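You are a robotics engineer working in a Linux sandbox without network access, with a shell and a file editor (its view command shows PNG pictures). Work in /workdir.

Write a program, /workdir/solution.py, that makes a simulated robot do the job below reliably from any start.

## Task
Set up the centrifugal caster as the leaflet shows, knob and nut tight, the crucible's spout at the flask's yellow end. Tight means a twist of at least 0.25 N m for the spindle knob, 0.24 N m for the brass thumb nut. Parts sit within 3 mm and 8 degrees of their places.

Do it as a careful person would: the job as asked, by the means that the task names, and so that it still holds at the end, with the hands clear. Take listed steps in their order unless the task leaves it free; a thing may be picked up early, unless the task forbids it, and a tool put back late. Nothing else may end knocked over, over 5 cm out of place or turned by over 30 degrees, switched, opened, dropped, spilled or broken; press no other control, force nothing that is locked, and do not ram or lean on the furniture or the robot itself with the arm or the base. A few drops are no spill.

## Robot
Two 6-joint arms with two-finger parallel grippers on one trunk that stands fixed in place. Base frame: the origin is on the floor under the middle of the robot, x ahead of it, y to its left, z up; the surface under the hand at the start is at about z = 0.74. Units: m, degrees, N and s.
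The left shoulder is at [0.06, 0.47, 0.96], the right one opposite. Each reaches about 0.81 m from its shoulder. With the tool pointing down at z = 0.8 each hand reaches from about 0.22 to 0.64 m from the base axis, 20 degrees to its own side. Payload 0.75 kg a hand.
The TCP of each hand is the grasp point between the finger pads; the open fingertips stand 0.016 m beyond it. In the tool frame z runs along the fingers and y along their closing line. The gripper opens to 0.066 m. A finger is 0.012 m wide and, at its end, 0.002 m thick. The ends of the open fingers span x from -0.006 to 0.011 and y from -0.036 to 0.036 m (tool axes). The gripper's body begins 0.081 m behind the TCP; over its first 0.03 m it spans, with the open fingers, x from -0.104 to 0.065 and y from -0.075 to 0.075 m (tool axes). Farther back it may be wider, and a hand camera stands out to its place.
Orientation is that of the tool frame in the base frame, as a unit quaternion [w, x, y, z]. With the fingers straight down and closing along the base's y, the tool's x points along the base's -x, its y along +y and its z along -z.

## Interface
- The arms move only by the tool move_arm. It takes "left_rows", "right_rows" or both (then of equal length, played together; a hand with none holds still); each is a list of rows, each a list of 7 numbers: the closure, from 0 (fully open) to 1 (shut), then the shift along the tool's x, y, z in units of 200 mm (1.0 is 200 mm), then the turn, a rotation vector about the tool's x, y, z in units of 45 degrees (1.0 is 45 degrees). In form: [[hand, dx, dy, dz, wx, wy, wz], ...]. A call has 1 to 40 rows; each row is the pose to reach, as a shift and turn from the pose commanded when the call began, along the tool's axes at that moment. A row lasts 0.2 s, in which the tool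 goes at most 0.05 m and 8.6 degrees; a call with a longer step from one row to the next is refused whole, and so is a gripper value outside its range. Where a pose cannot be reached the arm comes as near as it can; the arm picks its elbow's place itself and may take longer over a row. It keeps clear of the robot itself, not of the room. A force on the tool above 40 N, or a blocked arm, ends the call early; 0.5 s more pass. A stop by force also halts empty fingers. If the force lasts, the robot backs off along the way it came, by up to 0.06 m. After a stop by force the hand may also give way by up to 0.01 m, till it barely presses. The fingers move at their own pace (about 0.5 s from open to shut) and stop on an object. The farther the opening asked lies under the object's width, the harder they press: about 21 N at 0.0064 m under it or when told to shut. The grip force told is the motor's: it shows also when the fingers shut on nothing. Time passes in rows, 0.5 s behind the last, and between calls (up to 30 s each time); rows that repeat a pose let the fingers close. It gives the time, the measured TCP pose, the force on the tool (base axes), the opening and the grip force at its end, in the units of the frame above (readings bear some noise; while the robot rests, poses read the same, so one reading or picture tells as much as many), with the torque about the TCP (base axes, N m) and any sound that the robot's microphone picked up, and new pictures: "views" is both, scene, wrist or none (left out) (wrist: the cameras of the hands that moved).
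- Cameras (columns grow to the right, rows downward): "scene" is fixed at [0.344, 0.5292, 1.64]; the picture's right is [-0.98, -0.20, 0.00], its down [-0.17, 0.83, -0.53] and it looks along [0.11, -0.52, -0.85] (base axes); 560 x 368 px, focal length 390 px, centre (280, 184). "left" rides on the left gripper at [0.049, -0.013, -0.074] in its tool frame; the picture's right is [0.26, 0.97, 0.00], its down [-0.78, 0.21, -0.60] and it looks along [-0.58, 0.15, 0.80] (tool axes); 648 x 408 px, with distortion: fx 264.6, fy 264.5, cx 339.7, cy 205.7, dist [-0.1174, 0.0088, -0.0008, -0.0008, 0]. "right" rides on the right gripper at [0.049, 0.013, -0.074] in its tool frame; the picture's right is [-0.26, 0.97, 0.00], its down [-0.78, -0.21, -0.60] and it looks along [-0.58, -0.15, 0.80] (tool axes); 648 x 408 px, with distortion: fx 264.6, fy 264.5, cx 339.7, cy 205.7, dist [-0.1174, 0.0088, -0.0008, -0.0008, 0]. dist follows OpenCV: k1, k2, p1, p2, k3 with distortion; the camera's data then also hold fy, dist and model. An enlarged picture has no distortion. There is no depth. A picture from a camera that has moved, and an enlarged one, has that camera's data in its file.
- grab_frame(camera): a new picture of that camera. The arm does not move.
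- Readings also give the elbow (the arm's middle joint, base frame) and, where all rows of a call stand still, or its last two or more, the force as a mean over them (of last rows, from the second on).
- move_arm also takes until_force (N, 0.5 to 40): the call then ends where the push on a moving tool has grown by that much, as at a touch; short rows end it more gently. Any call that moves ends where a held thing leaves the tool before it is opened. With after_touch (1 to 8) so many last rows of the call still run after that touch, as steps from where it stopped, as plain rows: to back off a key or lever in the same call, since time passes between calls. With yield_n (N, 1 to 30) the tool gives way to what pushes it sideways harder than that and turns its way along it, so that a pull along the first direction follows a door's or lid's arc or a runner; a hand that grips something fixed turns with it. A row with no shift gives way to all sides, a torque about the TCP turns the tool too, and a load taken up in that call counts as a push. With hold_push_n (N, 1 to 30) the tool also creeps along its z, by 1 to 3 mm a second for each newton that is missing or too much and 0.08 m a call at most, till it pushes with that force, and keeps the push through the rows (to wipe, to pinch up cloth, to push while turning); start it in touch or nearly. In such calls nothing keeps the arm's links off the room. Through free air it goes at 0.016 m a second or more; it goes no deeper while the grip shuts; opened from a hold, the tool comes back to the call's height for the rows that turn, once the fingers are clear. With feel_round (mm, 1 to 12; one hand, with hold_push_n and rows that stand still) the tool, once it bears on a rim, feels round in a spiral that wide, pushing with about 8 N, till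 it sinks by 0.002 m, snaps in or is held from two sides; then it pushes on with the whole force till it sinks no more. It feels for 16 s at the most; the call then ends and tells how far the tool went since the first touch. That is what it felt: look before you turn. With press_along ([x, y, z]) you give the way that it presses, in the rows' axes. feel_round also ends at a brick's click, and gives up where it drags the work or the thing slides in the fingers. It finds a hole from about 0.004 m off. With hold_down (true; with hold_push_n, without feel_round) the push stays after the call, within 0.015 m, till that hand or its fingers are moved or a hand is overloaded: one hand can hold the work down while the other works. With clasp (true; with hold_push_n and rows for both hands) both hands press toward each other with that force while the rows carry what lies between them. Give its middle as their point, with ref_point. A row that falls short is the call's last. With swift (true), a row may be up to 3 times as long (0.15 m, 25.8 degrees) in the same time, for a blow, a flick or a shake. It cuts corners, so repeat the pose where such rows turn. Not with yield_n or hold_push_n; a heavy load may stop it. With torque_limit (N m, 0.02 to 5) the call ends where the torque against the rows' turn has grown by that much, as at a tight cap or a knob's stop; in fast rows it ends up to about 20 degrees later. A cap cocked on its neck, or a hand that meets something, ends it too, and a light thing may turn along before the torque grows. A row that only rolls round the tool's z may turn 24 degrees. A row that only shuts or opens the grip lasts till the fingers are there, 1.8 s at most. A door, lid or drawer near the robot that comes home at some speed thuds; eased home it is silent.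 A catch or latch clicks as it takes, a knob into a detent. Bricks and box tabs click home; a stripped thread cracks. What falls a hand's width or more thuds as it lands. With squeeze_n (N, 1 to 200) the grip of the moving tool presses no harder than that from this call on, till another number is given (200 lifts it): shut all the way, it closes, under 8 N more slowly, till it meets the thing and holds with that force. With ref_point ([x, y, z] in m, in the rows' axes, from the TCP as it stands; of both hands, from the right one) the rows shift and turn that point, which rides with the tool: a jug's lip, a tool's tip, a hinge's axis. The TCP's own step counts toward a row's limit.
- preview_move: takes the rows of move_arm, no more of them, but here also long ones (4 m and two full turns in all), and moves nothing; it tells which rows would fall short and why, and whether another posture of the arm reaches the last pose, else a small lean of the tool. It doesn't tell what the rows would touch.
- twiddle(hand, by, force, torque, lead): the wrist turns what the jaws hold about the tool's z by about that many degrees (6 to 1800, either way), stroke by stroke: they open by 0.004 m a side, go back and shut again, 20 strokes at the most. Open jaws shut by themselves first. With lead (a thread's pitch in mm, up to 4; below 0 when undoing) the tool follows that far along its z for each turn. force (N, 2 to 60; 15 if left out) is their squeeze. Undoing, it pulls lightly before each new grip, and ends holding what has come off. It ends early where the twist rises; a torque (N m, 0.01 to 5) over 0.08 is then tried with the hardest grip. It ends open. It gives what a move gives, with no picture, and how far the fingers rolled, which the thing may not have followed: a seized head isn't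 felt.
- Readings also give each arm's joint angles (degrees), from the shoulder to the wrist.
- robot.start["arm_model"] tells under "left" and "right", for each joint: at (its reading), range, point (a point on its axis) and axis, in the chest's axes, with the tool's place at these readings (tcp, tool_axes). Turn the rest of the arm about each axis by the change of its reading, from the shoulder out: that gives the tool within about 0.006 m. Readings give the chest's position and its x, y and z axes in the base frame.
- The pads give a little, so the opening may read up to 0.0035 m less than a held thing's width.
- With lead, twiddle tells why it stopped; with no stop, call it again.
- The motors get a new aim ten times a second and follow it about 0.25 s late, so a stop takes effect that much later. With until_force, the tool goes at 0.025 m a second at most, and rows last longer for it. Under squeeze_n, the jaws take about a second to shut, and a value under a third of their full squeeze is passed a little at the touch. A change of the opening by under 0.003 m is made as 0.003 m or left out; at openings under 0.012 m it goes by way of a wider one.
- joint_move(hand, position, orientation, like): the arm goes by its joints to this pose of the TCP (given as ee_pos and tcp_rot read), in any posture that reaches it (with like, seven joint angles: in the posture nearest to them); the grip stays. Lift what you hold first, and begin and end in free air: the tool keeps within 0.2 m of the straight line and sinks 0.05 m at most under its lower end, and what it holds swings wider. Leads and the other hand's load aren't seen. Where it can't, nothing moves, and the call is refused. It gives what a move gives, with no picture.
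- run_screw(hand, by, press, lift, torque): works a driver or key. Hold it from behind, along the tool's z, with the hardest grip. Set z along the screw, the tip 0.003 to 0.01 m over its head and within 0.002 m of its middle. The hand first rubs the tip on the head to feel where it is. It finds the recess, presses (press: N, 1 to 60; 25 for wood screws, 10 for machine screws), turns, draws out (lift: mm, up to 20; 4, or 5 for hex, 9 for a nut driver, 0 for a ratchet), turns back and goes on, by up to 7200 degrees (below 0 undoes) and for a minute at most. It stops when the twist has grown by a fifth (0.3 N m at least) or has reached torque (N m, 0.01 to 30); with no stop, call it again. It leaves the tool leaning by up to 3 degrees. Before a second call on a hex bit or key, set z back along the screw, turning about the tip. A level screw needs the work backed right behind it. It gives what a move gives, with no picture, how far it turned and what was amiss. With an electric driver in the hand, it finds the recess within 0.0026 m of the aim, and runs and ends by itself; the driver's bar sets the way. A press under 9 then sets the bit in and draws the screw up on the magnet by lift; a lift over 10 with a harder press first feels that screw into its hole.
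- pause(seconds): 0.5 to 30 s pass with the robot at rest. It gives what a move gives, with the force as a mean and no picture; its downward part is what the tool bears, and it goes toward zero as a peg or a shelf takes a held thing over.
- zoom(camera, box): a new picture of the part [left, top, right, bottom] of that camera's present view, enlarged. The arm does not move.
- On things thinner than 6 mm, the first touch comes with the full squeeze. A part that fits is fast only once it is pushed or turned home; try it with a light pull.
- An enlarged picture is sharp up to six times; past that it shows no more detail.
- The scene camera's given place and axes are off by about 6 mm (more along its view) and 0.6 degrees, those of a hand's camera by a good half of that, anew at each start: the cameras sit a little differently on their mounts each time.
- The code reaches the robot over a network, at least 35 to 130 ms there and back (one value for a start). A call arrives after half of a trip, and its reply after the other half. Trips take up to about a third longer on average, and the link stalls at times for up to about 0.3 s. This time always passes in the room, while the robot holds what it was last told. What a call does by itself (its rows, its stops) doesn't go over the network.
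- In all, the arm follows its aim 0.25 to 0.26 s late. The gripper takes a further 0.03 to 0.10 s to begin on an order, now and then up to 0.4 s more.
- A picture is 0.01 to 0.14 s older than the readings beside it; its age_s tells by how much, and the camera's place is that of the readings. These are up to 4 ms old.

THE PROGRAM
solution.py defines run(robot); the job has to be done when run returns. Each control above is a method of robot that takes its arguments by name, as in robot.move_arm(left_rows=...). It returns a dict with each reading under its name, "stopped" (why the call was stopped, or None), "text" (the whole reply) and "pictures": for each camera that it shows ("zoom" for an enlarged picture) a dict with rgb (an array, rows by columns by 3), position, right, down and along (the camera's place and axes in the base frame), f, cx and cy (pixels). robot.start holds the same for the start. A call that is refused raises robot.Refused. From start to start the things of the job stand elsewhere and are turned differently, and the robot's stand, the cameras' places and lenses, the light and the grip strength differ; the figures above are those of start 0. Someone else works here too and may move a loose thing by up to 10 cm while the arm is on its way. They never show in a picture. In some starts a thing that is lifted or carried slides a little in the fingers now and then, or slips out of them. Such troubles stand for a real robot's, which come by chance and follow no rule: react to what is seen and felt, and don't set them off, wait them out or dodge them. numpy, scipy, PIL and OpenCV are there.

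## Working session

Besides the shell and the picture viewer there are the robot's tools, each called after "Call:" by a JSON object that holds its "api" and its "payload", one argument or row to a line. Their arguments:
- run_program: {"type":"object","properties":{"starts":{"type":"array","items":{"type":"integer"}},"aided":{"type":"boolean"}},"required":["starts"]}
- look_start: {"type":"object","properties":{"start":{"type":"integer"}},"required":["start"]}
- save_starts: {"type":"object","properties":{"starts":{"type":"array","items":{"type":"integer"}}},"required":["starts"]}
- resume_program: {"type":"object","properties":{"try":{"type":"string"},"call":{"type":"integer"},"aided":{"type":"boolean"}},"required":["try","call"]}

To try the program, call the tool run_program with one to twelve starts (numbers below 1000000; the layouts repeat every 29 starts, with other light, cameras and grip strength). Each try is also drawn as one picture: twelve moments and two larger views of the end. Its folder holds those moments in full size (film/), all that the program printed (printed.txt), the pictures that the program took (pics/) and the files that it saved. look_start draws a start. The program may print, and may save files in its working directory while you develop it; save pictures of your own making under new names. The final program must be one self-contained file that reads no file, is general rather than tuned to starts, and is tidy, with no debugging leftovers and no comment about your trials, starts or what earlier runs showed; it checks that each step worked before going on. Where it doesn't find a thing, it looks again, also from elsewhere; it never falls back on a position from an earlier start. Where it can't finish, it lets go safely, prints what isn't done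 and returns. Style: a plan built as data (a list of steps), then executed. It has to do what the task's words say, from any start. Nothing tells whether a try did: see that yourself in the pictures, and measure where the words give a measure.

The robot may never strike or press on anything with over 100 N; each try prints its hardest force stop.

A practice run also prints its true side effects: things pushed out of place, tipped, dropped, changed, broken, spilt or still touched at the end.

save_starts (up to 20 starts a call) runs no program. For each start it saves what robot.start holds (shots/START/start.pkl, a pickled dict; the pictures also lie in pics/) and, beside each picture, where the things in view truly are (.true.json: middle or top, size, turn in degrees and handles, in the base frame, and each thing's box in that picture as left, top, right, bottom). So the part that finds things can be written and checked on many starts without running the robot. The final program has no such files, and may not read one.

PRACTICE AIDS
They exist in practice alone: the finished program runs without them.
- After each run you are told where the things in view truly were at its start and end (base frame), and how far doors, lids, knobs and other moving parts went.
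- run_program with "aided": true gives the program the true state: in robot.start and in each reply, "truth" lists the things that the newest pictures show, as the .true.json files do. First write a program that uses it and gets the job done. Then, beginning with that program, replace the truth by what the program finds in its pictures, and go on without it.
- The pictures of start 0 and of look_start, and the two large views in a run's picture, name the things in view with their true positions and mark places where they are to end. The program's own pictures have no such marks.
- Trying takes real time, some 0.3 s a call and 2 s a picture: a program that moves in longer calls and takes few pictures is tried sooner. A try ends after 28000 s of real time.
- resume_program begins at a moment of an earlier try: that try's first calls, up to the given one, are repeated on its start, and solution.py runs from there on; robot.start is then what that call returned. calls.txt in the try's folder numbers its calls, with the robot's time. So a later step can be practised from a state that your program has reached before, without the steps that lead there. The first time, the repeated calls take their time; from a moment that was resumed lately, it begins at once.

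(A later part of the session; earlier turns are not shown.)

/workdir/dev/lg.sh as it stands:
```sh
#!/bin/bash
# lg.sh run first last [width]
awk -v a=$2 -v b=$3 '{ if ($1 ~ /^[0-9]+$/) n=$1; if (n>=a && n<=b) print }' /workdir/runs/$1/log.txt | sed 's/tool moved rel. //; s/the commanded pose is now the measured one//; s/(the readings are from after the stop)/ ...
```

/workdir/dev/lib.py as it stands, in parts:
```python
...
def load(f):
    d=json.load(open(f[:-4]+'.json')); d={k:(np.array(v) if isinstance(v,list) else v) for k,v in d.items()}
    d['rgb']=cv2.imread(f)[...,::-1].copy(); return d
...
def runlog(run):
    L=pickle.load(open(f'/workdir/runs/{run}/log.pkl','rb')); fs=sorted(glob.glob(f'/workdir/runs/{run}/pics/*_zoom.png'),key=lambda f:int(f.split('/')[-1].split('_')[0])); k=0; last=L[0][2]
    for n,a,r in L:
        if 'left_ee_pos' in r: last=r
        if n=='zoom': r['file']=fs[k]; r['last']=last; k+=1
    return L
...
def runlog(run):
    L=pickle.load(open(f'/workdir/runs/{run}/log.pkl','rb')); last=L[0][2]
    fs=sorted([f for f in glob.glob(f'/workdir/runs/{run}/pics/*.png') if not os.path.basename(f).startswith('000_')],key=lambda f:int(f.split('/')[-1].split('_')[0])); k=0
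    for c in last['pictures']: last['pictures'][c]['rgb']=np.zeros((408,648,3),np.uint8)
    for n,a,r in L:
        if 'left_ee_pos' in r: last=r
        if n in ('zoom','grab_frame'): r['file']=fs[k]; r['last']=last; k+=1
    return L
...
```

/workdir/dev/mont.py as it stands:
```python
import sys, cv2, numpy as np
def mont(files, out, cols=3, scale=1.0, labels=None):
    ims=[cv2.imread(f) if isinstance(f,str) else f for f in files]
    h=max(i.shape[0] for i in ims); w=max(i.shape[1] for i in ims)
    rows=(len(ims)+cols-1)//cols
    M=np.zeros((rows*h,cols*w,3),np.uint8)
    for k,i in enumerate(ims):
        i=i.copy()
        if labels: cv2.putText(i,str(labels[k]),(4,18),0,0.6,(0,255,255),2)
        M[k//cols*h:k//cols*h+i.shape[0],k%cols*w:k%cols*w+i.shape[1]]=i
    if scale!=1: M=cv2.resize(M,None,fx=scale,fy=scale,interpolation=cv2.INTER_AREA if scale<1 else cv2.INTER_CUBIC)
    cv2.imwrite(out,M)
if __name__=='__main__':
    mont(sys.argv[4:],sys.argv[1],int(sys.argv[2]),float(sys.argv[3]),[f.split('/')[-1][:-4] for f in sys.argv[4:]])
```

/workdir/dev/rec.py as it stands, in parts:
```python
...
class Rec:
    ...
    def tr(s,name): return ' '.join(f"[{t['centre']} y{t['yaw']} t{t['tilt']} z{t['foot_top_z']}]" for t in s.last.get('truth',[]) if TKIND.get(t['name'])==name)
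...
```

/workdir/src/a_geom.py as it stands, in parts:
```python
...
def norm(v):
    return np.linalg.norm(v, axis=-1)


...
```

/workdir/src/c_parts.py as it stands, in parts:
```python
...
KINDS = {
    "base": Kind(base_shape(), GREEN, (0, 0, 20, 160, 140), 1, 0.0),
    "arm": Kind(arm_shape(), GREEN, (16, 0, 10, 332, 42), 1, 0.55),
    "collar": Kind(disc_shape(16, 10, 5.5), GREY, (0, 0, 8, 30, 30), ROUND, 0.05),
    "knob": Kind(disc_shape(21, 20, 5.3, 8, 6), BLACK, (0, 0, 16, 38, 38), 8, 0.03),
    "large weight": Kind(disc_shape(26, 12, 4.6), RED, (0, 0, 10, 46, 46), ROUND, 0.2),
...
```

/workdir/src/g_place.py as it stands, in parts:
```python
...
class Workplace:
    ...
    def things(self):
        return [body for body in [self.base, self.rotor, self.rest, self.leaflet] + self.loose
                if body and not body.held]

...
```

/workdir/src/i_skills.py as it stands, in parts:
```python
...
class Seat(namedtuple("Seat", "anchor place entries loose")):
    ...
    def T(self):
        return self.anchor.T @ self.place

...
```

View /workdir/dev/a.png

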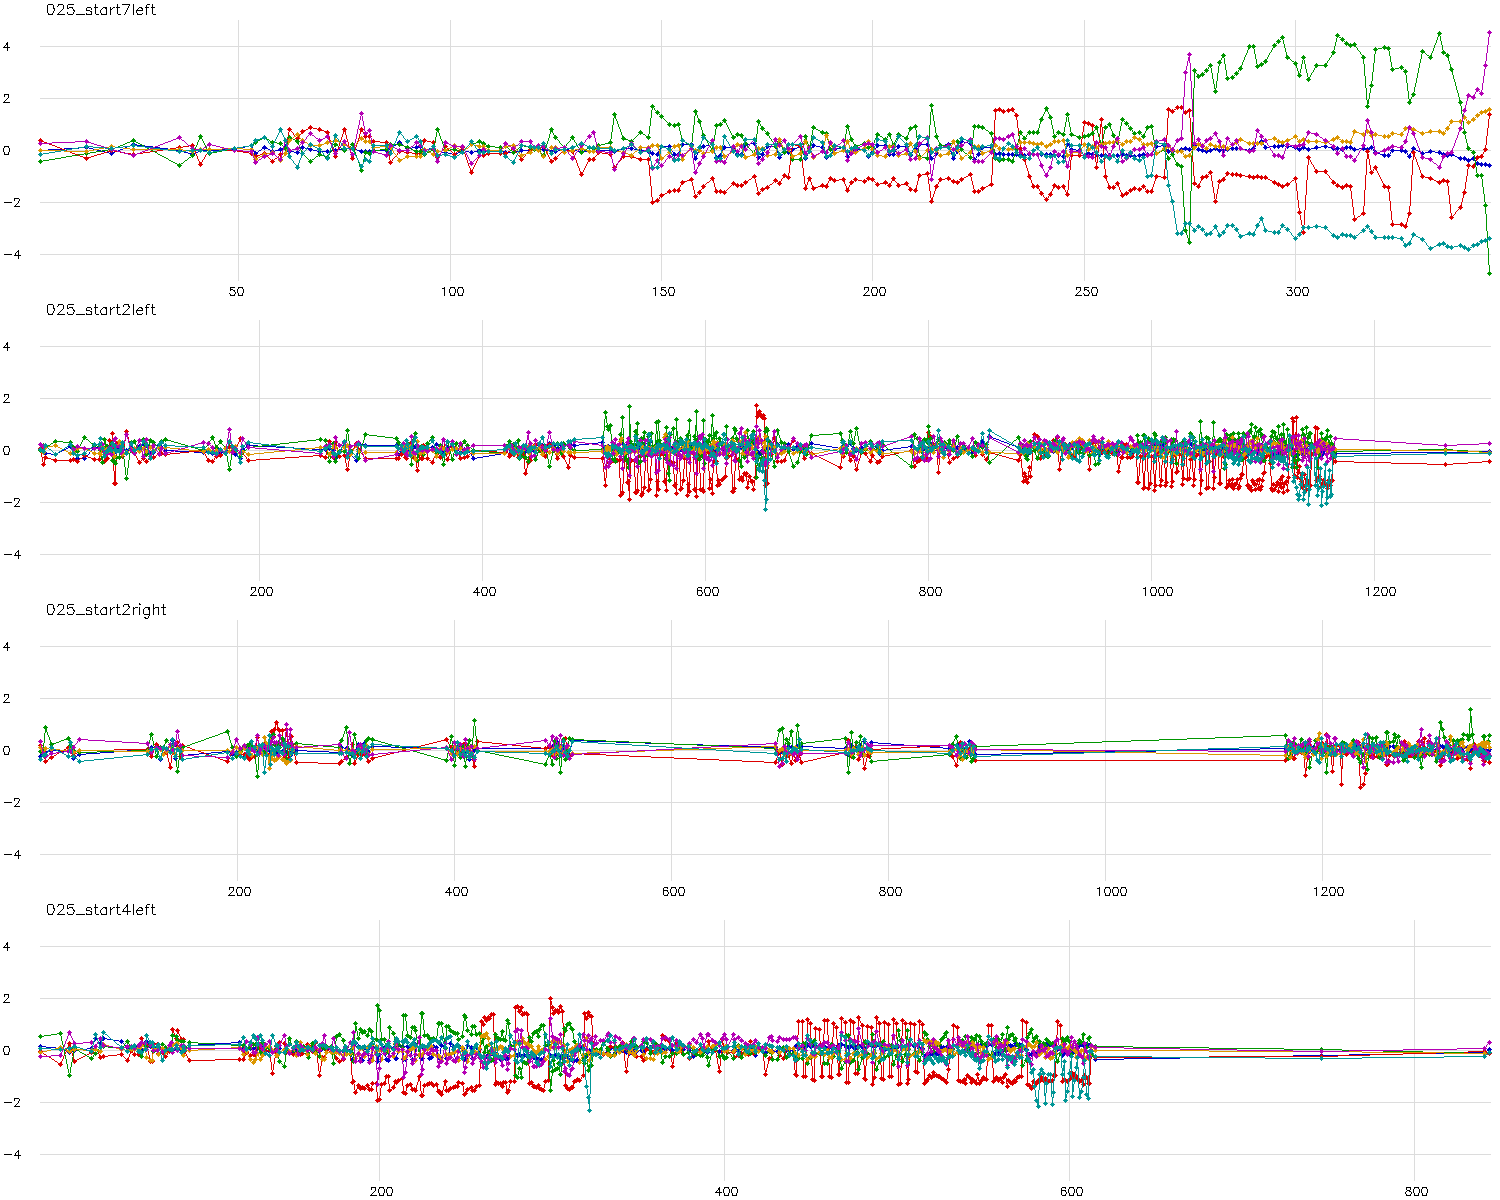

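```bash
cd /workdir/dev && python3 -c "
from lib import *
import re,collections
L=runlog('025_start7')
for c in (271,272,273):
    n,a,r=L[c]; print(c,n,[k for k in r], r['text'][600:1500].replace('\n',' | ')[:900])
C=collections.Counter()
for run in glob.glob('/workdir/runs/02[0-9]_*/log.pkl'):
    for n,a,r in pickle.load(open(run,'rb')):
        if n in('move_arm','joint_move'):
            for l in r['text'].split('\n'):
                C[re.sub(r'-?[0-9.]+','#',l)[:200]]+=1
for k,v in C.most_common(): print(v,k)
"
```

```text
271 move_arm ['stopped', 'text', 'time', 'left_ee_pos', 'left_tcp_rot', 'left_wrist_force', 'left_mean force', 'left_ft_torque', 'left_finger_gap', 'left_gripper_force', 'left_joint angles', 'left_elbow', 'right_ee_pos', 'right_tcp_rot', 'right_wrist_force', 'right_mean force', 'right_ft_torque', 'right_finger_gap', 'right_gripper_force', 'right_joint angles', 'right_elbow', "left joints allow a turn about the tool's z of", 'chest position', 'chest axes', 'truth', 'pictures'] nt angles: [13.0, -28.5, 0.0, 117.3, -1.2, 90.0, 9.8] | right_elbow: [-0.029, -0.4911, 1.2521] | left joints allow a turn about the tool's z of: [200.0, -140.0] | chest position: [-0.0001, 0.0001, 0.9602] | chest axes: [[1.0, 0.0, 0.0], [0.0, 1.0, 0.0], [0.0, 0.0, 1.0]]
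272 move_arm ['stopped', 'text', 'time', 'left_ee_pos', 'left_tcp_rot', 'left_wrist_force', 'left_mean force', 'left_ft_torque', 'left_finger_gap', 'left_gripper_force', 'left_joint angles', 'left_elbow', 'right_ee_pos', 'right_tcp_rot', 'right_wrist_force', 'right_mean force', 'right_ft_torque', 'right_finger_gap', 'right_gripper_force', 'right_joint angles', 'right_elbow', "left joints allow a turn about the tool's z of", 'chest position', 'chest axes', 'truth', 'pictures'] ht_joint angles: [13.0, -28.5, 0.0, 117.3, -1.2, 90.0, 9.8] | right_elbow: [-0.029, -0.4911, 1.2521] | left joints allow a turn about the tool's z of: [200.0, -150.0] | chest position: [0.0, -0.0, 0.9602] | chest axes: [[1.0, 0.0, -0.0001], [0.0, 1.0, 0.0001], [0.0001, -0.0001, 1.0]]
273 move_arm ['stopped', 'text', 'time', 'left_ee_pos', 'left_tcp_rot', 'left_wrist_force', 'left_mean force', 'left_ft_torque', 'left_finger_gap', 'left_gripper_force', 'left_joint angles', 'left_elbow', 'left hand out of reach, approached as far as the arm can', 'right_ee_pos', 'right_tcp_rot', 'right_wrist_force', 'right_mean force', 'right_ft_torque', 'right_finger_gap', 'right_gripper_force', 'right_joint angles', 'right_elbow', "left joints allow a turn about the tool's z of", 'chest position', 'chest axes', 'truth', 'pictures']  [0.1, -0.1, -0.1] | right_mean force: [0.15, 0.23, -0.2] | right_ft_torque: [-0.02, -0.06, 0.0] | right_finger_gap: 0.066 | right_gripper_force: 0.0 | right_joint angles: [13.0, -28.5, 0.0, 117.3, -1.2, 90.0, 9.8] | right_elbow: [-0.029, -0.4911, 1.2521] | left joints allow a turn about the tool's z of: [200.0, -140.0] | chest position: [-0.0001, 0.0001, 0.9602] | chest axes: [[1.0, 0.0, 0.0], [0.0, 1.0, 0.0], [0.0, 0.0, 1.0]]
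4075 time: #
4075 left_ee_pos: [#, #, #]
4075 left_tcp_rot: [#, #, #, #]
4075 left_wrist_force: [#, #, #]
4075 left_ft_torque: [#, #, #]
4075 left_finger_gap: #
4075 left_gripper_force: #
4075 left_joint angles: [#, #, #, #, #, #, #]
4075 left_elbow: [#, #, #]
4075 right_ee_pos: [#, #, #]
4075 right_tcp_rot: [#, #, #, #]
4075 right_wrist_force: [#, #, #]
4075 right_ft_torque: [#, #, #]
4075 right_finger_gap: #
4075 right_gripper_force: #
4075 right_joint angles: [#, #, #, #, #, #, #]
4075 right_elbow: [#, #, #]
4075 chest position: [#, #, #]
4075 chest axes: [[#, #, #], [#, #, #], [#, #, #]]
2573 left joints allow a turn about the tool's z of: [#, #]
1498 left_mean force: [#, #, #]
1498 right_mean force: [#, #, #]
1466 right joints allow a turn about the tool's z of: [#, #]
794 stops so far: #, the hardest at # N
242 stops so far: #
15 stopped in row # (right hand): the force on the tool passed its limit at # N (the readings are from after the stop); the commanded pose is now the measured one
7 stopped in row # (left hand): the arm was blocked; the commanded pose is now the measured one
7 stopped in row # (right hand): the arm was blocked; the commanded pose is now the measured one
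3 stopped in row # (left hand): the force on the tool passed its limit at # N (the readings are from after the stop); the commanded pose is now the measured one
1 stopped in row # (right hand): the held thing left the tool; the commanded pose is now the measured one
1 left hand out of reach, approached as far as the arm can: row # (row #: the arm can't take that pose from this posture; short by # m and # degrees)
```

```bash
cd /workdir && grep -E "^(==|TAKE|[a-z])|INSPECT|STOPPED|SOUND" runs/025_start2/log.txt | cut -c1-190
```

```text
== DONE find parts: call 55 t=80.8
TAKE small weight l cost 0.0 w40 lean 8 cant 0 slant 0 at (520.8 157.8 740.0) to (520.0 225.0 740.0)
make room for the arm: the small weight did not stay where it was laid
== RECOVER: call 73 t=110.8
== DONE make room for arm: call 148 t=202.4
TAKE arm r cost 3.8 w40 lean 24 cant -4 slant 0 at (279.9 -15.2 740.0) to (500.1 1.9 802.0)
  INSPECT arm miss (0.1 -0.0 1.2)(0.0 -0.2 0.3) sup 0.86 true [[0.505, -0.011, 0.835] y-90.0 t0 z[0.802, 0.868]]
== DONE fit arm: call 253 t=343.6
TAKE collar l cost 1.0 w32 lean 28 cant 0 slant 0 at (313.6 183.5 740.0) to (500.1 1.9 814.0)
  INSPECT collar miss (0.4 0.6 1.2)(-0.1 -0.1 0.0) sup 0.88 true [[0.506, 0.004, 0.819] y-20.0 t0 z[0.814, 0.824]]
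== DONE fit collar: call 349 t=477.9
TAKE knob l cost 1.3 w41 lean 28 cant 0 slant 0 at (339.5 289.3 740.0) to (500.1 1.9 833.0)
  INSPECT knob miss (0.2 -0.1 1.3)(0.1 0.1 0.5) sup 0.97 true [[0.505, 0.005, 0.843] y-180.0 t0 z[0.833, 0.853]]
== DONE fit knob: call 446 t=611.3
== DONE tighten knob: call 657 t=981.8
TAKE large weight l cost 1.4 w52 lean 28 cant 0 slant 0 at (635.7 130.7 740.0) to (501.6 121.5 815.0)
fit the large weight: the large weight is not where it was
== RECOVER: call 722 t=1078.0
TAKE large weight l cost 1.4 w52 lean 24 cant 0 slant 0 at (635.5 130.8 740.0) to (501.6 121.5 815.0)
  INSPECT large weight miss (0.6 -0.7 0.2)(0.2 0.3 0.0) sup 0.90 true [[0.529, 0.252, 0.746] y173.0 t0 z[0.74, 0.752]] [[0.505, 0.125, 0.82] y-1.0 t0 z[0.814, 0.826]]
== DONE fit large weight: call 817 t=1217.0
TAKE large weight l cost 0.0 w52 lean 8 cant 0 slant 0 at (530.4 249.2 740.0) to (502.6 123.1 826.8)
fit the large weight: the large weight is not where it was
== RECOVER: call 890 t=1320.9
TAKE large weight l cost 0.1 w52 lean 8 cant 0 slant 0 at (537.1 257.4 740.0) to (502.6 123.1 826.8)
  INSPECT large weight miss (-0.1 -0.3 0.3)(0.1 0.2 0.0) sup 0.74 true [[0.504, 0.125, 0.832] y-172.0 t0 z[0.826, 0.838]] [[0.505, 0.125, 0.82] y-1.0 t0 z[0.814, 0.826]]
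== DONE fit large weight: call 925 t=1370.5
TAKE small weight l cost 0.1 w40 lean 16 cant 0 slant 0 at (530.5 211.5 740.0) to (502.6 123.2 839.0)
  INSPECT small weight miss (0.3 -0.8 0.4)(0.1 0.0 -0.0) sup 0.77 true [[0.505, 0.125, 0.844] y55.0 t0 z[0.838, 0.85]]
== DONE fit small weight: call 952 t=1410.4
TAKE nut l cost 0.1 w30 lean 8 cant 0 slant 0 at (391.3 184.3 740.0) to (502.4 122.9 857.9)
  INSPECT nut miss (-0.1 0.2 1.1)(0.2 0.0 0.3) sup 1.00 true [[0.504, 0.125, 0.864] y61.0 t0 z[0.857, 0.871]]
== DONE fit nut: call 977 t=1445.9
== DONE tighten nut: call 1164 t=1750.6
TAKE cradle r cost 0.3 w56 lean 8 cant 0 slant 0 at (382.1 -115.6 740.0) to (497.1 -139.0 815.1)
  INSPECT cradle miss (0.4 -0.4 -0.5)(-0.1 0.2 -0.0) sup 0.94 true [[0.507, -0.136, 0.826] y90.0 t0 z[0.814, 0.839]]
== DONE fit cradle: call 1190 t=1794.2
TAKE carriage r cost 1.1 w50 lean 20 cant 0 slant 0 at (423.3 -236.4 740.0) to (498.7 -66.5 815.3)
  INSPECT carriage miss (-0.5 0.3 0.2)(-0.0 0.4 -0.1) sup 0.75 true [[0.506, -0.062, 0.822] y-90.0 t0 z[0.814, 0.83]]
== DONE fit carriage: call 1215 t=1837.3
TAKE crucible r cost 1.3 w38 lean 24 cant 0 slant 0 at (449.6 -332.9 740.0) to (498.7 -66.3 823.3)
  INSPECT crucible miss (-1.5 0.4 2.3)(0.3 0.1 -0.2) sup 0.89 true [[0.506, -0.068, 0.84] y-90.0 t0 z[0.822, 0.858]]
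fit the crucible: the crucible does not sit right
== RECOVER: call 1263 t=1915.8
TAKE crucible r cost 0.8 w38 lean 24 cant 0 slant 0 at (499.2 -64.6 825.6) to (498.7 -66.1 823.3)
  INSPECT crucible miss (-1.5 0.3 2.2)(0.4 0.1 0.0) sup 0.90 true [[0.506, -0.068, 0.84] y-90.0 t0 z[0.822, 0.858]]
fit the crucible: the crucible does not sit right
== RECOVER: call 1303 t=1960.0
TAKE crucible r cost 0.8 w38 lean 24 cant 0 slant 0 at (499.1 -64.6 825.6) to (498.7 -66.1 823.3)
  INSPECT crucible miss (-1.2 0.1 2.3)(0.3 0.1 -0.1) sup 0.89 true [[0.506, -0.068, 0.84] y-90.0 t0 z[0.822, 0.858]]
fit the crucible: the crucible does not sit right
== RECOVER: call 1332 t=1990.4
TAKE crucible r cost 0.8 w38 lean 24 cant 0 slant 0 at (498.9 -64.9 825.6) to (498.7 -66.1 823.2)
  INSPECT crucible miss (-0.9 0.7 2.3)(0.3 0.1 0.1) sup 0.89 true [[0.507, -0.068, 0.84] y-89.0 t0 z[0.822, 0.858]]
```

```bash
cd /workdir && dev/lg.sh 025_start2 56 80 200
```

```text
  56 l grip 58 F(-0.2 0.0 -0.4) M[-0.02, -0.14, 0.0] gap 58.1/0.0
  57 l follow 18 to (522.6 156.7 817.6) miss (1.3 2.0 -1.8)(0.1 0.2 -0.1) F(-0.9 1.2 0.7) M[0.13, 0.12, -0.03] gap 58.1/0.0
  58 l pic37 small weight ok=True sup 0.99/182 (-0.2 -0.1 -2.8)(0.2 0.4 0.1)
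  59 l follow 4 to (521.4 157.6 781.6) miss (2.1 -0.7 0.0)(0.0 -0.2 -0.0) F(5.2 -3.6 0.6) M[0.08, 0.18, 0.01] gap 58.1/0.1
  60 l pic38 small weight ok=True sup 0.93/182 (0.3 0.1 -0.1)(-0.0 0.1 0.0)
  61 l follow 3 to (521.0 157.4 761.6) miss (-1.0 0.1 0.7)(-0.0 -0.1 0.2) F(-3.3 2.6 -0.3) M[-0.12, -0.14, 0.03] gap 58.1/0.1
  62 l pic39 small weight ok=True sup 0.92/182 (0.1 -0.2 -0.1)(-0.1 0.0 0.0)
  63 l follow 2 to (520.8 157.5 757.6) miss (0.3 -0.8 0.7)(-0.1 -0.2 0.0) F(1.4 -1.9 -0.6) M[0.1, 0.1, -0.04] gap 58.1/0.0
  64 l grip 0 F(0.7 -1.5 -0.9) M[-0.01, -0.01, -0.01] gap 39.2/29.1
  65 l follow 3 to (521.1 156.7 780.3) miss (-0.9 0.5 -4.2)(0.2 0.4 -0.1) F(3.2 -3.3 -2.7) M[0.06, 0.17, 0.01] gap 39.2/29.2
  66 l pic40 held small weight sup 0.90/164 change (-0.1 0.0 -0.3)(0.0 0.0 -0.0) at (517.9 159.1 758.1) tilt 0.5 true [[0.52, 0.161, 0.764] y54.0 t0 z[0.758, 0.77]]
  67 l follow 1 to (520.2 157.5 776.0) miss (0.6 -0.4 0.3)(-0.1 -0.2 0.0) F(-2.0 0.4 -2.1) M[-0.06, -0.08, 0.03] gap 39.2/29.2
  68 l follow 9 to (521.3 222.7 778.0) miss (1.1 0.3 -4.4)(0.2 0.2 -0.3) F(7.6 -4.2 -2.5) M[0.03, 0.15, -0.05] gap 39.2/28.8
  69 l pic41 held small weight sup 0.89/164 change (0.1 0.0 -0.0)(-0.0 0.1 0.0) at (520.6 225.9 755.1) tilt 0.5 true [[0.522, 0.227, 0.76] y27.0 t0 z[0.754, 0.766]]
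  70 l follow 5 to (521.3 222.6 755.9) miss (5.6 -3.3 14.4)(-0.9 -1.2 0.1) F(-2.8 -0.2 9.2) M[0.17, 0.18, -0.03] gap 39.2/29.0
  71 l grip 50 F(0.1 0.2 0.5) M[0.0, 0.03, -0.02] gap 50.2/0.0
  72 l follow 4 to (527.2 219.6 800.4) miss (0.2 0.6 -2.3)(0.2 0.2 0.1) F(5.6 -2.5 -1.2) M[0.09, 0.11, -0.01] gap 50.2/0.1
  73 l pic42 small weight ok=False sup 0.24/182 (0.0 0.0 0.0)(0.0 0.0 0.0)
make room for the arm: the small weight did not stay where it was laid
== RECOVER: call 73 t=110.8
  74 l grip 62 F(0.0 -0.5 -0.7) M[-0.03, -0.02, 0.0] gap 62.0/0.1
  75 l follow 6 to (527.6 220.7 858.2) miss (-0.9 0.9 -2.3)(0.3 0.2 -0.1) F(1.2 -0.3 -1.0) M[-0.02, 0.01, 0.02] gap 62.0/0.1
  76 l grip 66 F(3.0 -1.5 -0.7) M[0.09, 0.08, -0.04] gap 66.0/0.0
  77 l follow 16 to (420.0 230.0 1020.0) miss (-0.6 0.5 -0.1)(-0.1 0.2 -0.1) F(2.9 -1.8 0.1) M[0.0, 0.07, 0.03] gap 66.0/0.0
  79 l pic44 base ok=True sup 0.65/399 (-0.3 0.6 1.3)(-0.1 -0.2 -0.0)
```

```bash
cd /workdir/dev && cat > tr.py <<'E'
from lib import *
# tr.py run : changes in the true places of things
L=runlog(sys.argv[1]); last={}
for c,(n,a,r) in enumerate(L):
    seen={}
    for t in r.get('truth',[]):
        seen.setdefault(t['name'],[]).append(t)
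    for k,ts in seen.items():
        if len(sys.argv)>2 and sys.argv[2] not in k: continue
        for t in ts:
            old=last.setdefault(k,[])
            if not any(norm(np.array(t['centre'])-o)<0.006 for o in old):
                old.append(np.array(t['centre']))
                if t['foot_top_z'][0]<0.75 or len(sys.argv)>2: print(c,k,t['centre'],t['yaw'],t['tilt'],t['foot_top_z'])
E
python3 tr.py 025_start2; cat show.py; python3 show.py 025_start2 69 73
```

```text
0 caster arm [0.284, -0.031, 0.773] -94.0 0 [0.74, 0.806]
0 spindle collar [0.316, 0.186, 0.745] 69.0 0 [0.74, 0.75]
0 large counterweight [0.529, 0.252, 0.746] 173.0 0 [0.74, 0.752]
0 large counterweight [0.636, 0.137, 0.746] 3.0 0 [0.74, 0.752]
0 small counterweight [0.522, 0.16, 0.746] 54.0 0 [0.74, 0.752]
0 crucible carriage [0.435, -0.234, 0.748] 167.0 0 [0.74, 0.756]
0 crucible [0.465, -0.322, 0.758] 72.0 0 [0.74, 0.776]
0 flask cradle [0.393, -0.113, 0.752] 89.0 0 [0.74, 0.765]
0 plaster flask [0.605, -0.212, 0.771] -115.0 90 [0.745, 0.797]
0 spindle knob [0.339, 0.29, 0.75] -39.0 0 [0.74, 0.76]
0 brass thumb nut [0.394, 0.182, 0.747] 41.0 0 [0.74, 0.754]
0 pink wax ring [0.35, -0.465, 0.765] 0.0 0 [0.745, 0.785]
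0 pink wax ring [0.4, -0.465, 0.765] 0.0 0 [0.745, 0.785]
2 pink wax ring [0.35, -0.565, 0.765] 0.0 0 [0.745, 0.785]
2 green wax ring [0.35, -0.515, 0.764] 0.0 0 [0.745, 0.784]
2 blue wax ring [0.4, -0.515, 0.764] 0.0 0 [0.745, 0.783]
18 flask rest [0.606, -0.212, 0.746] -115.0 0 [0.74, 0.752]
18 pink wax ring [0.45, -0.465, 0.765] 0.0 0 [0.745, 0.785]
23 green wax ring [0.5, -0.465, 0.764] 0.0 0 [0.745, 0.784]
23 green wax ring [0.55, -0.465, 0.764] 0.0 0 [0.745, 0.784]
31 green wax ring [0.4, -0.565, 0.764] 0.0 0 [0.745, 0.784]
50 blue wax ring [0.45, -0.515, 0.764] 0.0 0 [0.745, 0.783]
57 leaflet [0.817, -0.019, 0.873] -89.0 0 [0.74, 1.005]
145 blue wax ring [0.55, -0.515, 0.764] 0.0 0 [0.745, 0.783]
145 blue wax ring [0.5, -0.515, 0.764] 0.0 0 [0.745, 0.783]
885 large counterweight [0.535, 0.26, 0.746] 178.0 0 [0.74, 0.752]
885 small counterweight [0.529, 0.214, 0.753] 23.0 22 [0.739, 0.767]
886 small counterweight [0.53, 0.215, 0.746] 22.0 0 [0.74, 0.752]
from lib import *
# show.py run call call ... : pictures with the last fit drawn
run=glob.glob(f'/workdir/runs/{sys.argv[1]}')[0].split('/')[-1]; L=runlog(run); ims=[]
c0=int(os.environ.get('C0',0))
for c in sys.argv[2:]:
    n,a,r=L[int(c)-c0]; d=load(r['file'])
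    if 'fits' in r and not os.environ.get('RAW'):
        T,mount,bs,gap=r['fits'][-1]; pic=Picture(d,mount)
        im=draw(pic,T,[Body(*b) for b in bs]+[Body('jaws',np.eye(4),True,jaws_shape(round(gap/MM,1)))],s=1)
    else: im=np.clip(d['rgb'][...,::-1]*1.4,0,255).astype(np.uint8)
    im=cv2.resize(im,(648,408)) if im.shape[:2]!=(408,648) else im.copy()
    cv2.putText(im,c,(5,20),0,0.7,(0,0,255),2); ims.append(im)
k=2 if len(ims)<5 else 3
if len(ims)==1: k=1
while len(ims)%k: ims.append(ims[0]*0)
im=np.vstack([np.hstack(ims[i:i+k]) for i in range(0,len(ims),k)])
if k==3: im=cv2.resize(im,None,fx=.75,fy=.75,interpolation=cv2.INTER_AREA)
cv2.imwrite('/workdir/dev/a.png',im)
```

View /workdir/dev/a.png

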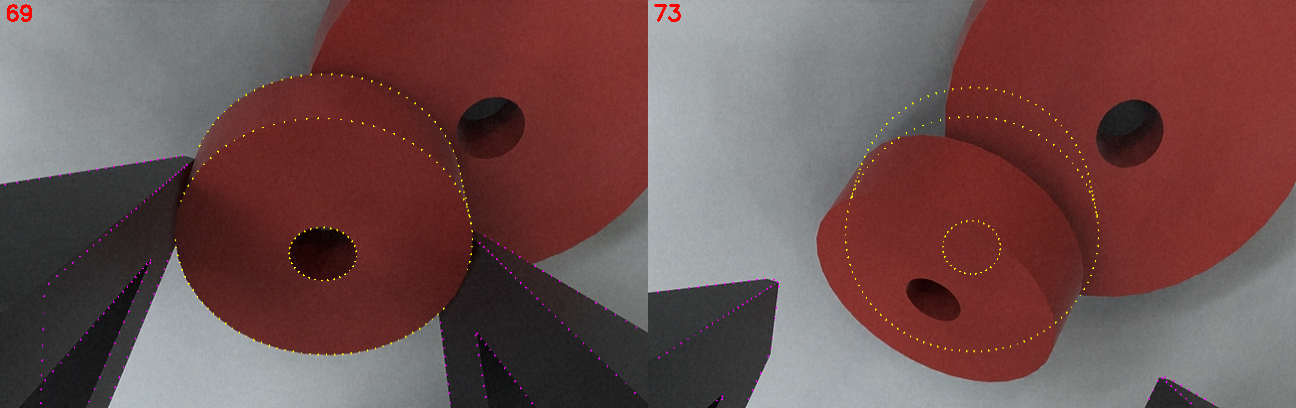

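```bash
cd /workdir/dev && cat >> lib.py <<'E'
def state(run,call):
    class Up(pickle.Unpickler):
        def persistent_load(s,p): return globals().get(p[1]) if p[0]=='g' else KINDS[p[1]] if p[0]=='k' else KINDS[p[1]].shape
    return Up(open(f'/workdir/runs/{run}/state_{call}.pkl','rb')).load()
E
python3 -c "
from lib import *
for c in (55,148):
  P=state('025_start2',c)
  for b in P.things(): print(b.name,b.T[:3,3],round(b.support,2))
"; cat ../src/f_find.py ../src/d_fit.py
```

```text
base [0.5001 0.0019 0.74  ] 0.74
rest [ 0.5964 -0.2212  0.74  ] 0.0
leaflet [ 0.7451 -0.0131  0.74  ] 0.0
large weight [0.6357 0.1307 0.74  ] 0.98
large weight [0.6355 0.1308 0.74  ] 0.98
flask [ 0.5964 -0.2212  0.746 ] 0.86
small weight [0.5208 0.1578 0.74  ] 0.98
nut [0.3913 0.1843 0.74  ] 1.0
carriage [ 0.4233 -0.2364  0.74  ] 0.88
crucible [ 0.4496 -0.3329  0.74  ] 0.85
knob [0.3395 0.2893 0.74  ] 0.96
cradle [ 0.3821 -0.1156  0.74  ] 0.74
collar [0.3136 0.1835 0.74  ] 0.97
arm [ 0.2799 -0.0152  0.74  ] 0.67
base [0.5001 0.0019 0.74  ] 0.76
rest [ 0.5964 -0.2212  0.74  ] 0.0
leaflet [ 0.7451 -0.0131  0.74  ] 0.0
large weight [0.6357 0.1307 0.74  ] 0.98
large weight [0.6355 0.1308 0.74  ] 0.98
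flask [ 0.5964 -0.2212  0.746 ] 0.86
nut [0.3913 0.1843 0.74  ] 1.0
carriage [ 0.4233 -0.2364  0.74  ] 0.88
crucible [ 0.4496 -0.3329  0.74  ] 0.85
knob [0.3395 0.2893 0.74  ] 0.96
cradle [ 0.3821 -0.1156  0.74  ] 0.74
collar [0.3136 0.1835 0.74  ] 0.97
arm [ 0.2799 -0.0152  0.74  ] 0.67
# ------------------------------------------------------------------ finding things on the bench

CELL = 2.5 * MM
GRID = np.stack(np.meshgrid(np.arange(0.1, 0.85, CELL), np.arange(-0.65, 0.65, CELL), indexing="ij"), -1)
TINT = np.array([[1 / 3, 1 / 3, 1 / 3], [1, -1, 0], [0, 1, -1]], np.float32)


def flattened(T, z=BENCH):
    return pose((T[0, 3], T[1, 3], z), rz(yaw_of(T)))


def covered(picture, carrier, bodies):
    """The pixels that these bodies take up, and a little more."""
    mask = np.zeros(picture.rgb.shape[:2], np.uint8)
    for body in bodies:
        for solid in body.shape.solids:
            corners = apply(in_camera(picture, carrier, body), solid.corners)
            if corners[:, 2].max() > 0.02:
                cv2.fillConvexPoly(mask, cv2.convexHull(picture.project(corners).astype(np.int32)), 1)
    return cv2.dilate(mask, np.ones((5, 5), np.uint8)) > 0


def likeness(tints, tint):
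    leeway = np.array([0.28, 0.05 + 0.25 * abs(tint[1]), 0.05 + 0.25 * abs(tint[2])], np.float32)
    return np.exp(-0.5 * (((tints - np.float32(tint)) / leeway) ** 2).sum(-1))


class PlanView:
    """A picture laid out on the bench as tints, without what the `known` bodies take up."""

    def __init__(self, picture, carrier, known):
        camera = carrier @ picture.mount
        self.eye = camera[:3, 3]
        points = apply(inv(camera), np.dstack([GRID, np.full(GRID.shape[:2], BENCH)]))
        uv = picture.project(points).astype(np.float32)
        free = cv2.remap(np.uint8(~covered(picture, carrier, known)), uv, None, cv2.INTER_NEAREST) > 0
        self.seen = free & picture.shows(uv) & (norm(GRID - self.eye[:2]) < 1.5 * (self.eye[2] - BENCH))
        tints = cv2.remap(picture.tone, uv, None, cv2.INTER_LINEAR) @ TINT.T
        plain = self.seen & (norm(tints[..., 1:]) < 0.15) & (tints[..., 0] > 4.4)
        self.bench = np.median(tints[plain], 0) if plain.any() else np.float32([5, 0, 0])
        self.tints = (tints - self.bench) * self.seen[..., None]
        around = cv2.medianBlur(np.uint8((self.tints[..., 0] * 100 + 128).clip(0, 255)), 41) / 100 - 1.28
        self.odd = 1 - np.exp(-((self.tints[..., 0] - around) / 0.1) ** 2 - (norm(self.tints[..., 1:]) / 0.1) ** 2)

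    def guesses(self, kind, most=4):
        """For each patch that has the tint and size of this kind, the poses that would explain it."""
        middle, (length, width) = np.array(kind.patch[:3]) * MM, np.array(kind.patch[3:]) * MM
        nearer = 1 - middle[2] / (self.eye[2] - BENCH)
        like = np.float32(likeness(self.tints, kind.tint) * self.odd - 0.25) * self.seen
        count = int(np.ceil((120 if length > 0.2 else 36) / kind.symmetry))
        yaws = np.arange(count) * 2 * np.pi / kind.symmetry / count
        half = int((np.hypot(length, width) / 2 + 0.02) / CELL / nearer)
        cells = np.stack(np.mgrid[-half:half + 1, -half:half + 1], -1) * CELL * nearer
        scores = []
        for yaw in yaws:
            out = (abs(cells @ rz(yaw)[:2, :2]) - (length / 2, width / 2)).max(-1)
            inner, ring = out <= 0, (out > 3 * MM) & (out < 14 * MM)
            scores.append(cv2.filter2D(like, -1, np.float32(inner / inner.sum() - ring / ring.sum())))
        best = np.max(scores, 0)
        for _ in range(most):
            cell = np.unravel_index(best.argmax(), best.shape)
            if best[cell] < 0.15:
                return
            spot = np.r_[self.eye[:2] + (GRID[cell] - self.eye[:2]) * nearer, BENCH + middle[2]]
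            yield [pose(spot, rz(yaw)) @ pose(-middle) for yaw, score in zip(yaws, scores)
                   if score[cell] > 0.75 * best[cell]]
            best[norm(GRID - GRID[cell]) < 0.02 + width / 2] = 0


def snap(picture, carrier, body, poses, screens, reach):
    """Give the body the best of these poses, shifted by up to `reach` onto the picture's edges."""
    best, camera = (-1.0, poses[0]), carrier @ picture.mount
    for body.T in poses:
        points, uv, normal = outline(picture, carrier, body, screens, 120)
        if len(points) > 15:
            scale = picture.f / np.median(apply(in_camera(picture, carrier, body), points)[:, 2])
            shift, score = best_shift(picture, uv, normal, reach * scale, max(1, round(1.4 * MM * scale)))
            axes = picture.mount if body.held else camera
            if score > best[0]:
                best = score, pose(axes[:3, :2] @ shift / scale) @ body.T
    body.T = best[1]
    return best[0]


def share_seen(picture, carrier, body, screens):
    eye = inv(in_camera(picture, carrier, body))[:3, 3]
    facing = body.shape.facing(eye)[:, :3]
    whole = (~body.shape.hides(eye, facing, -0.15 * MM)).sum()
    return len(outline(picture, carrier, body, screens, len(facing))[0]) / max(whole, 1)


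def pin_contrast(picture, hand, T):
    """How uneven the picture is on the hub where a base at T would have its drive pin."""
    pin, hub, spindle = (covered(picture, hand.T, [Body("pin", T, shape=add_pin(Shape(), *sizes))])
                         for sizes in ((24, 0, 3.5, 62, 71), (0, 0, 32, 60.7, 62), (0, 0, 7.5, 62, 102)))
    tones = picture.blurred(1.0).mean(2)[pin & hub & ~spindle & ~covered(picture, hand.T, [hand.jaws()])]
    return tones.std() + 0.01 if len(tones) > 0.3 * pin.sum() else np.nan


def leaflet_in(pictures, camera, base):
    """The upright sheet behind the base whose outline the pictures show best: its score and pose."""
    maps = np.max([picture.edge_maps(1) for picture in pictures], 0)
    corners = np.array([(0, -210, 3), (0, 210, 3), (132, 210, 265), (132, -210, 265)]) * MM
    sides = np.linspace(corners, np.roll(corners, -1, 0), 20, axis=1)
    spots = base.T[:3, 3] + np.mgrid[0.07:0.36:0.005, -0.3:0.3:0.005, 0:1].reshape(3, -1).T
    results = []
    for yaw in np.arange(-30, 31, 1.5) * DEG:
        uv = pictures[-1].project(apply(inv(camera), spots[:, None, None] + sides @ rz(yaw).T))
        du, dv = np.moveaxis(uv[:, :, -1:] - uv[:, :, :1], -1, 0)
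        shown = pictures[-1].shows(uv)
        u, v = np.moveaxis((uv + 0.5).astype(int) * shown[..., None], -1, 0)
        scores = (maps[np.round(np.arctan2(du, -dv) * 8 / np.pi).astype(int) % 8, v, u] * shown).mean((1, 2))
        results.append((scores.max(), pose(spots[scores.argmax()], rz(yaw))))
    return max(results, key=itemgetter(0))


# ------------------------------------------------------------------ fitting shapes to pictures

class Body:
    """A shape with its pose, in the room or, if held, in the tool frame."""

    def __init__(self, name, T, held=False, shape=None):
        self.name, self.kind, self.T, self.held = name, KINDS.get(name), T, held
        self.shape = shape or self.kind.shape
        self.support, self.seen, self.spread, self.sliding = 0.0, 0, (None, None), False

    @property
    def load(self):
        return self.kind.mass * (0.35 if self.sliding else 1)

    def extent(self):
        """The points of its skin in the room, and the box around them."""
        if self.spread[0] is not self.T or self.spread[1] is not self.shape:
            skin = apply(self.T, self.shape.skin)
            self.spread = self.T, self.shape, skin, skin.min(0), skin.max(0)
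        return self.spread[2:]


class Picture:
    """A picture without distortion; `mount` is its camera's pose on whatever carries it."""

    def __init__(self, data, mount=None):
        self.rgb, self.f, self.centre = data["rgb"], data["f"], np.array([data["cx"], data["cy"]]) - 0.5
        self.valid = np.ones(self.rgb.shape[:2], np.uint8)
        if data.get("dist") is not None:
            lens = np.array([[self.f, 0, self.centre[0]], [0, data["fy"], self.centre[1]], [0, 0, 1]])
            size = (int(self.rgb.shape[1] * 1.2), int(self.rgb.shape[0] * 1.2))
            self.centre = self.centre * 1.2
            flat = np.array([[self.f, 0, self.centre[0]], [0, self.f, self.centre[1]], [0, 0, 1]])
            maps = cv2.initUndistortRectifyMap(lens, np.array(data["dist"], float), None, flat, size, cv2.CV_32FC1)
            self.rgb = cv2.remap(self.rgb, *maps, cv2.INTER_CUBIC, borderMode=cv2.BORDER_REPLICATE)
            self.valid = cv2.remap(self.valid, *maps, cv2.INTER_NEAREST)
        self.size = np.array(self.rgb.shape[1::-1])
        self.mount = np.eye(4) if mount is None else mount
        self.tone = np.log(self.rgb.astype(np.float32) + 25)
        self.blurs, self.ridges = {}, {}

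    def project(self, points):
        return points[..., :2] / np.maximum(points[..., 2:], 0.005) * self.f + self.centre

    def shows(self, uv, border=3):
        inside = ((uv > border) & (uv < self.size - 1 - border)).all(-1)
        at = np.where(inside[..., None], uv, 0).astype(int)
        return inside & (self.valid[at[..., 1], at[..., 0]] > 0)

    def blurred(self, sigma):
        if sigma not in self.blurs:
            self.blurs[sigma] = cv2.GaussianBlur(self.tone, (0, 0), sigma)
        return self.blurs[sigma]

    def edges_across(self, uv, normal, stride, count):
        """The three clearest edges on a short line through each point: offsets and strengths."""
        image = self.blurred(0.7 * stride)
        line = uv[:, None] + (np.arange(-count - 2, count + 3) * stride)[:, None] * normal[:, None]
        side = normal[:, None, ::-1] * [-1, 1] * (1 + 0.5 * stride)
        profile = sum(cv2.remap(image, (line + k * side).astype(np.float32), None, cv2.INTER_LINEAR,
                                borderMode=cv2.BORDER_REPLICATE) for k in (-1, 0, 1)) / 3
        slope = norm(profile[:, 2:] - profile[:, :-2])
        floor = max(0.012, 3.5 * np.percentile(slope, 30))
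        a, b, c = slope[:, :-2], slope[:, 1:-1], slope[:, 2:]
        peaks = np.where((b > a) & (b >= c) & (b > floor), b, 0)
        offsets = (np.arange(-count, count + 1) + 0.5 * (c - a) / np.maximum(2 * b - a - c, 1e-6)) * stride
        best = np.argsort(-peaks, 1)[:, :3]
        peaks = np.take_along_axis(peaks, best, 1)
        return np.where(peaks > 0, np.take_along_axis(offsets, best, 1), 0), peaks ** 2 / (peaks ** 2 + (2.5 * floor) ** 2)

    def edge_maps(self, shrink):
        """Of the picture made smaller: how much of an edge each pixel is, in eight directions."""
        if shrink not in self.ridges:
            small = cv2.resize(self.tone, None, fx=1 / shrink, fy=1 / shrink, interpolation=cv2.INTER_AREA)
            gx, gy = cv2.Sobel(small, -1, 1, 0, scale=0.25), cv2.Sobel(small, -1, 0, 1, scale=0.25)
            xx, yy, xy = (gx * gx).sum(2), (gy * gy).sum(2), (gx * gy).sum(2)
            self.ridges[shrink] = [
                cv2.GaussianBlur((((xx - yy) * np.cos(a) + 2 * xy * np.sin(a)) / (xx + yy + 0.01))
                                 .astype(np.float32).clip(-0.3), (0, 0), 0.8) for a in np.arange(8) * np.pi / 4]
        return self.ridges[shrink]


def camera_pose(data):
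    axes = np.column_stack([data["right"], data["down"], data["along"]])
    return pose(data["position"], Rotation.from_matrix(axes).as_matrix())


def in_camera(picture, carrier, body):
    return inv(picture.mount) @ (body.T if body.held else inv(carrier) @ body.T)


def outline(picture, carrier, body, others=(), most=500):
    """The edge points of a body that the picture shows, with their pixels and normals there."""
    C = in_camera(picture, carrier, body)
    eye = inv(C)[:3, 3]
    edges = body.shape.facing(eye)
    points = apply(C, edges[:, :3])
    edges = edges[(points[:, 2] > 0.02) & picture.shows(picture.project(points))]
    edges = edges[np.linspace(0, len(edges), min(most, len(edges)), endpoint=False).astype(int)]
    edges = edges[~body.shape.hides(eye, edges[:, :3], -0.15 * MM)]
    for other in others:
        if other is not body and len(edges):
            back = inv(in_camera(picture, carrier, other))
            edges = edges[~other.shape.hides(back[:3, 3], apply(back @ C, edges[:, :3]), 0.8 * MM)]
    uv = picture.project(apply(C, edges[:, :3]))
    along = unit(picture.project(apply(C, edges[:, :3] + 0.1 * MM * edges[:, 3:])) - uv)
    return edges[:, :3], uv, along[:, ::-1] * [-1, 1]


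def best_shift(picture, uv, normal, reach, shrink):
    """The shift within `reach` pixels that lays an outline best on the picture's edges, and its score."""
    maps = picture.edge_maps(shrink)
    r = int(np.ceil(reach / shrink))
    rows, columns = maps[0].shape
    score = np.zeros((2 * r + 1, 2 * r + 1), np.float32)
    bins = np.round(np.arctan2(normal[:, 1], normal[:, 0]) * 8 / np.pi).astype(int) % 8
    for (u, v), k in zip(np.round((uv + 0.5) / shrink - 0.5).astype(int).tolist(), bins):
        u0, u1, v0, v1 = max(u - r, 0), min(u + r + 1, columns), max(v - r, 0), min(v + r + 1, rows)
        score[v0 - v + r:v1 - v + r, u0 - u + r:u1 - u + r] += maps[k][v0:v1, u0:u1]
    v, u = np.unravel_index(score.argmax(), score.shape)
    return np.array([u - r, v - r], float) * shrink, score.max() / max(len(uv), 1)


def fit(pictures, carrier, play, free, screens=(), reach=8.0, start=None):
    """Move bodies, and the carrier of the camera, till their edges lie on those of the pictures.

    `free` maps each body, and `play` the carrier, to how far it may be off along and about its own
    axes. `screens` only hide things. Gives the carrier's pose and the covariance of all the poses.
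    """
    bodies = list(free)
    expected = [carrier] + [body.T for body in bodies]
    carrier = carrier if start is None else start
    stiffness = 1 / np.maximum(np.concatenate([play] + list(free.values())), 1e-6) ** 2
    stages = [reach / 2.5 ** k for k in range(4) if reach / 2.5 ** k > 4.5] + [4.0]
    for span in stages:
        stride = max(1, round(span / 7))
        found = []
        for picture in pictures:
            for k, body in enumerate(bodies):
                points, uv, normal = outline(picture, carrier, body, bodies + list(screens))
                if len(points):
                    offsets, strength = picture.edges_across(uv, normal, stride, int(np.ceil(span / stride)))
                    found.append((picture, k, points, normal, (uv * normal).sum(1)[:, None] + offsets, strength))
        for width in np.geomspace(0.6 * span, max(0.7, 0.15 * span), 7):
            poses = [carrier] + [body.T for body in bodies]
            matrix = np.diag(stiffness)
            vector = stiffness * np.concatenate([between(T, E) for T, E in zip(poses, expected)])
            tally = np.zeros((len(bodies), 2))
            for picture, k, points, normal, targets, strength in found:
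                C = in_camera(picture, carrier, bodies[k])
                X = apply(C, points)
                miss = targets - (picture.project(X) * normal).sum(1)[:, None]
                share = strength * np.exp(-0.5 * (miss / width) ** 2)
                share *= strength / (share.sum(1, keepdims=True) + 0.15) / (1.5 * width) ** 2
                slope = np.c_[normal, -(normal * X[:, :2]).sum(1) / X[:, 2]] * picture.f / X[:, 2:]
                own, tool = slope @ C[:3, :3], slope @ picture.mount[:3, :3].T * (not bodies[k].held)
                J = np.c_[-tool, np.cross(tool, apply(picture.mount, X)), own, np.cross(points, own)]
                at = np.r_[0:6, 6 * k + 6:6 * k + 12]
                matrix[np.ix_(at, at)] += J.T @ (J * share.sum(1)[:, None])
                vector[at] += J.T @ (share * miss).sum(1)
                tally[k] += ((abs(miss) < 1.5) & (strength > 0)).any(1).sum(), len(points)
            change = np.linalg.solve(matrix, vector).reshape(-1, 6)
            carrier = carrier @ step(change[0])
            for body, x in zip(bodies, change[1:]):
                body.T = body.T @ step(x)
    for body, (hits, count) in zip(bodies, tally):
        body.support, body.seen = hits / max(count, 1), int(count)
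    return carrier, np.linalg.inv(matrix)


def slack(shift=0.0, lift=0.0, tilt=0.0, spin=0.0):
    """How far a pose may be off: mm across and along its z, degrees across and about its z."""
    return np.array([shift * MM, shift * MM, lift * MM, tilt * DEG, tilt * DEG, spin * DEG])
```

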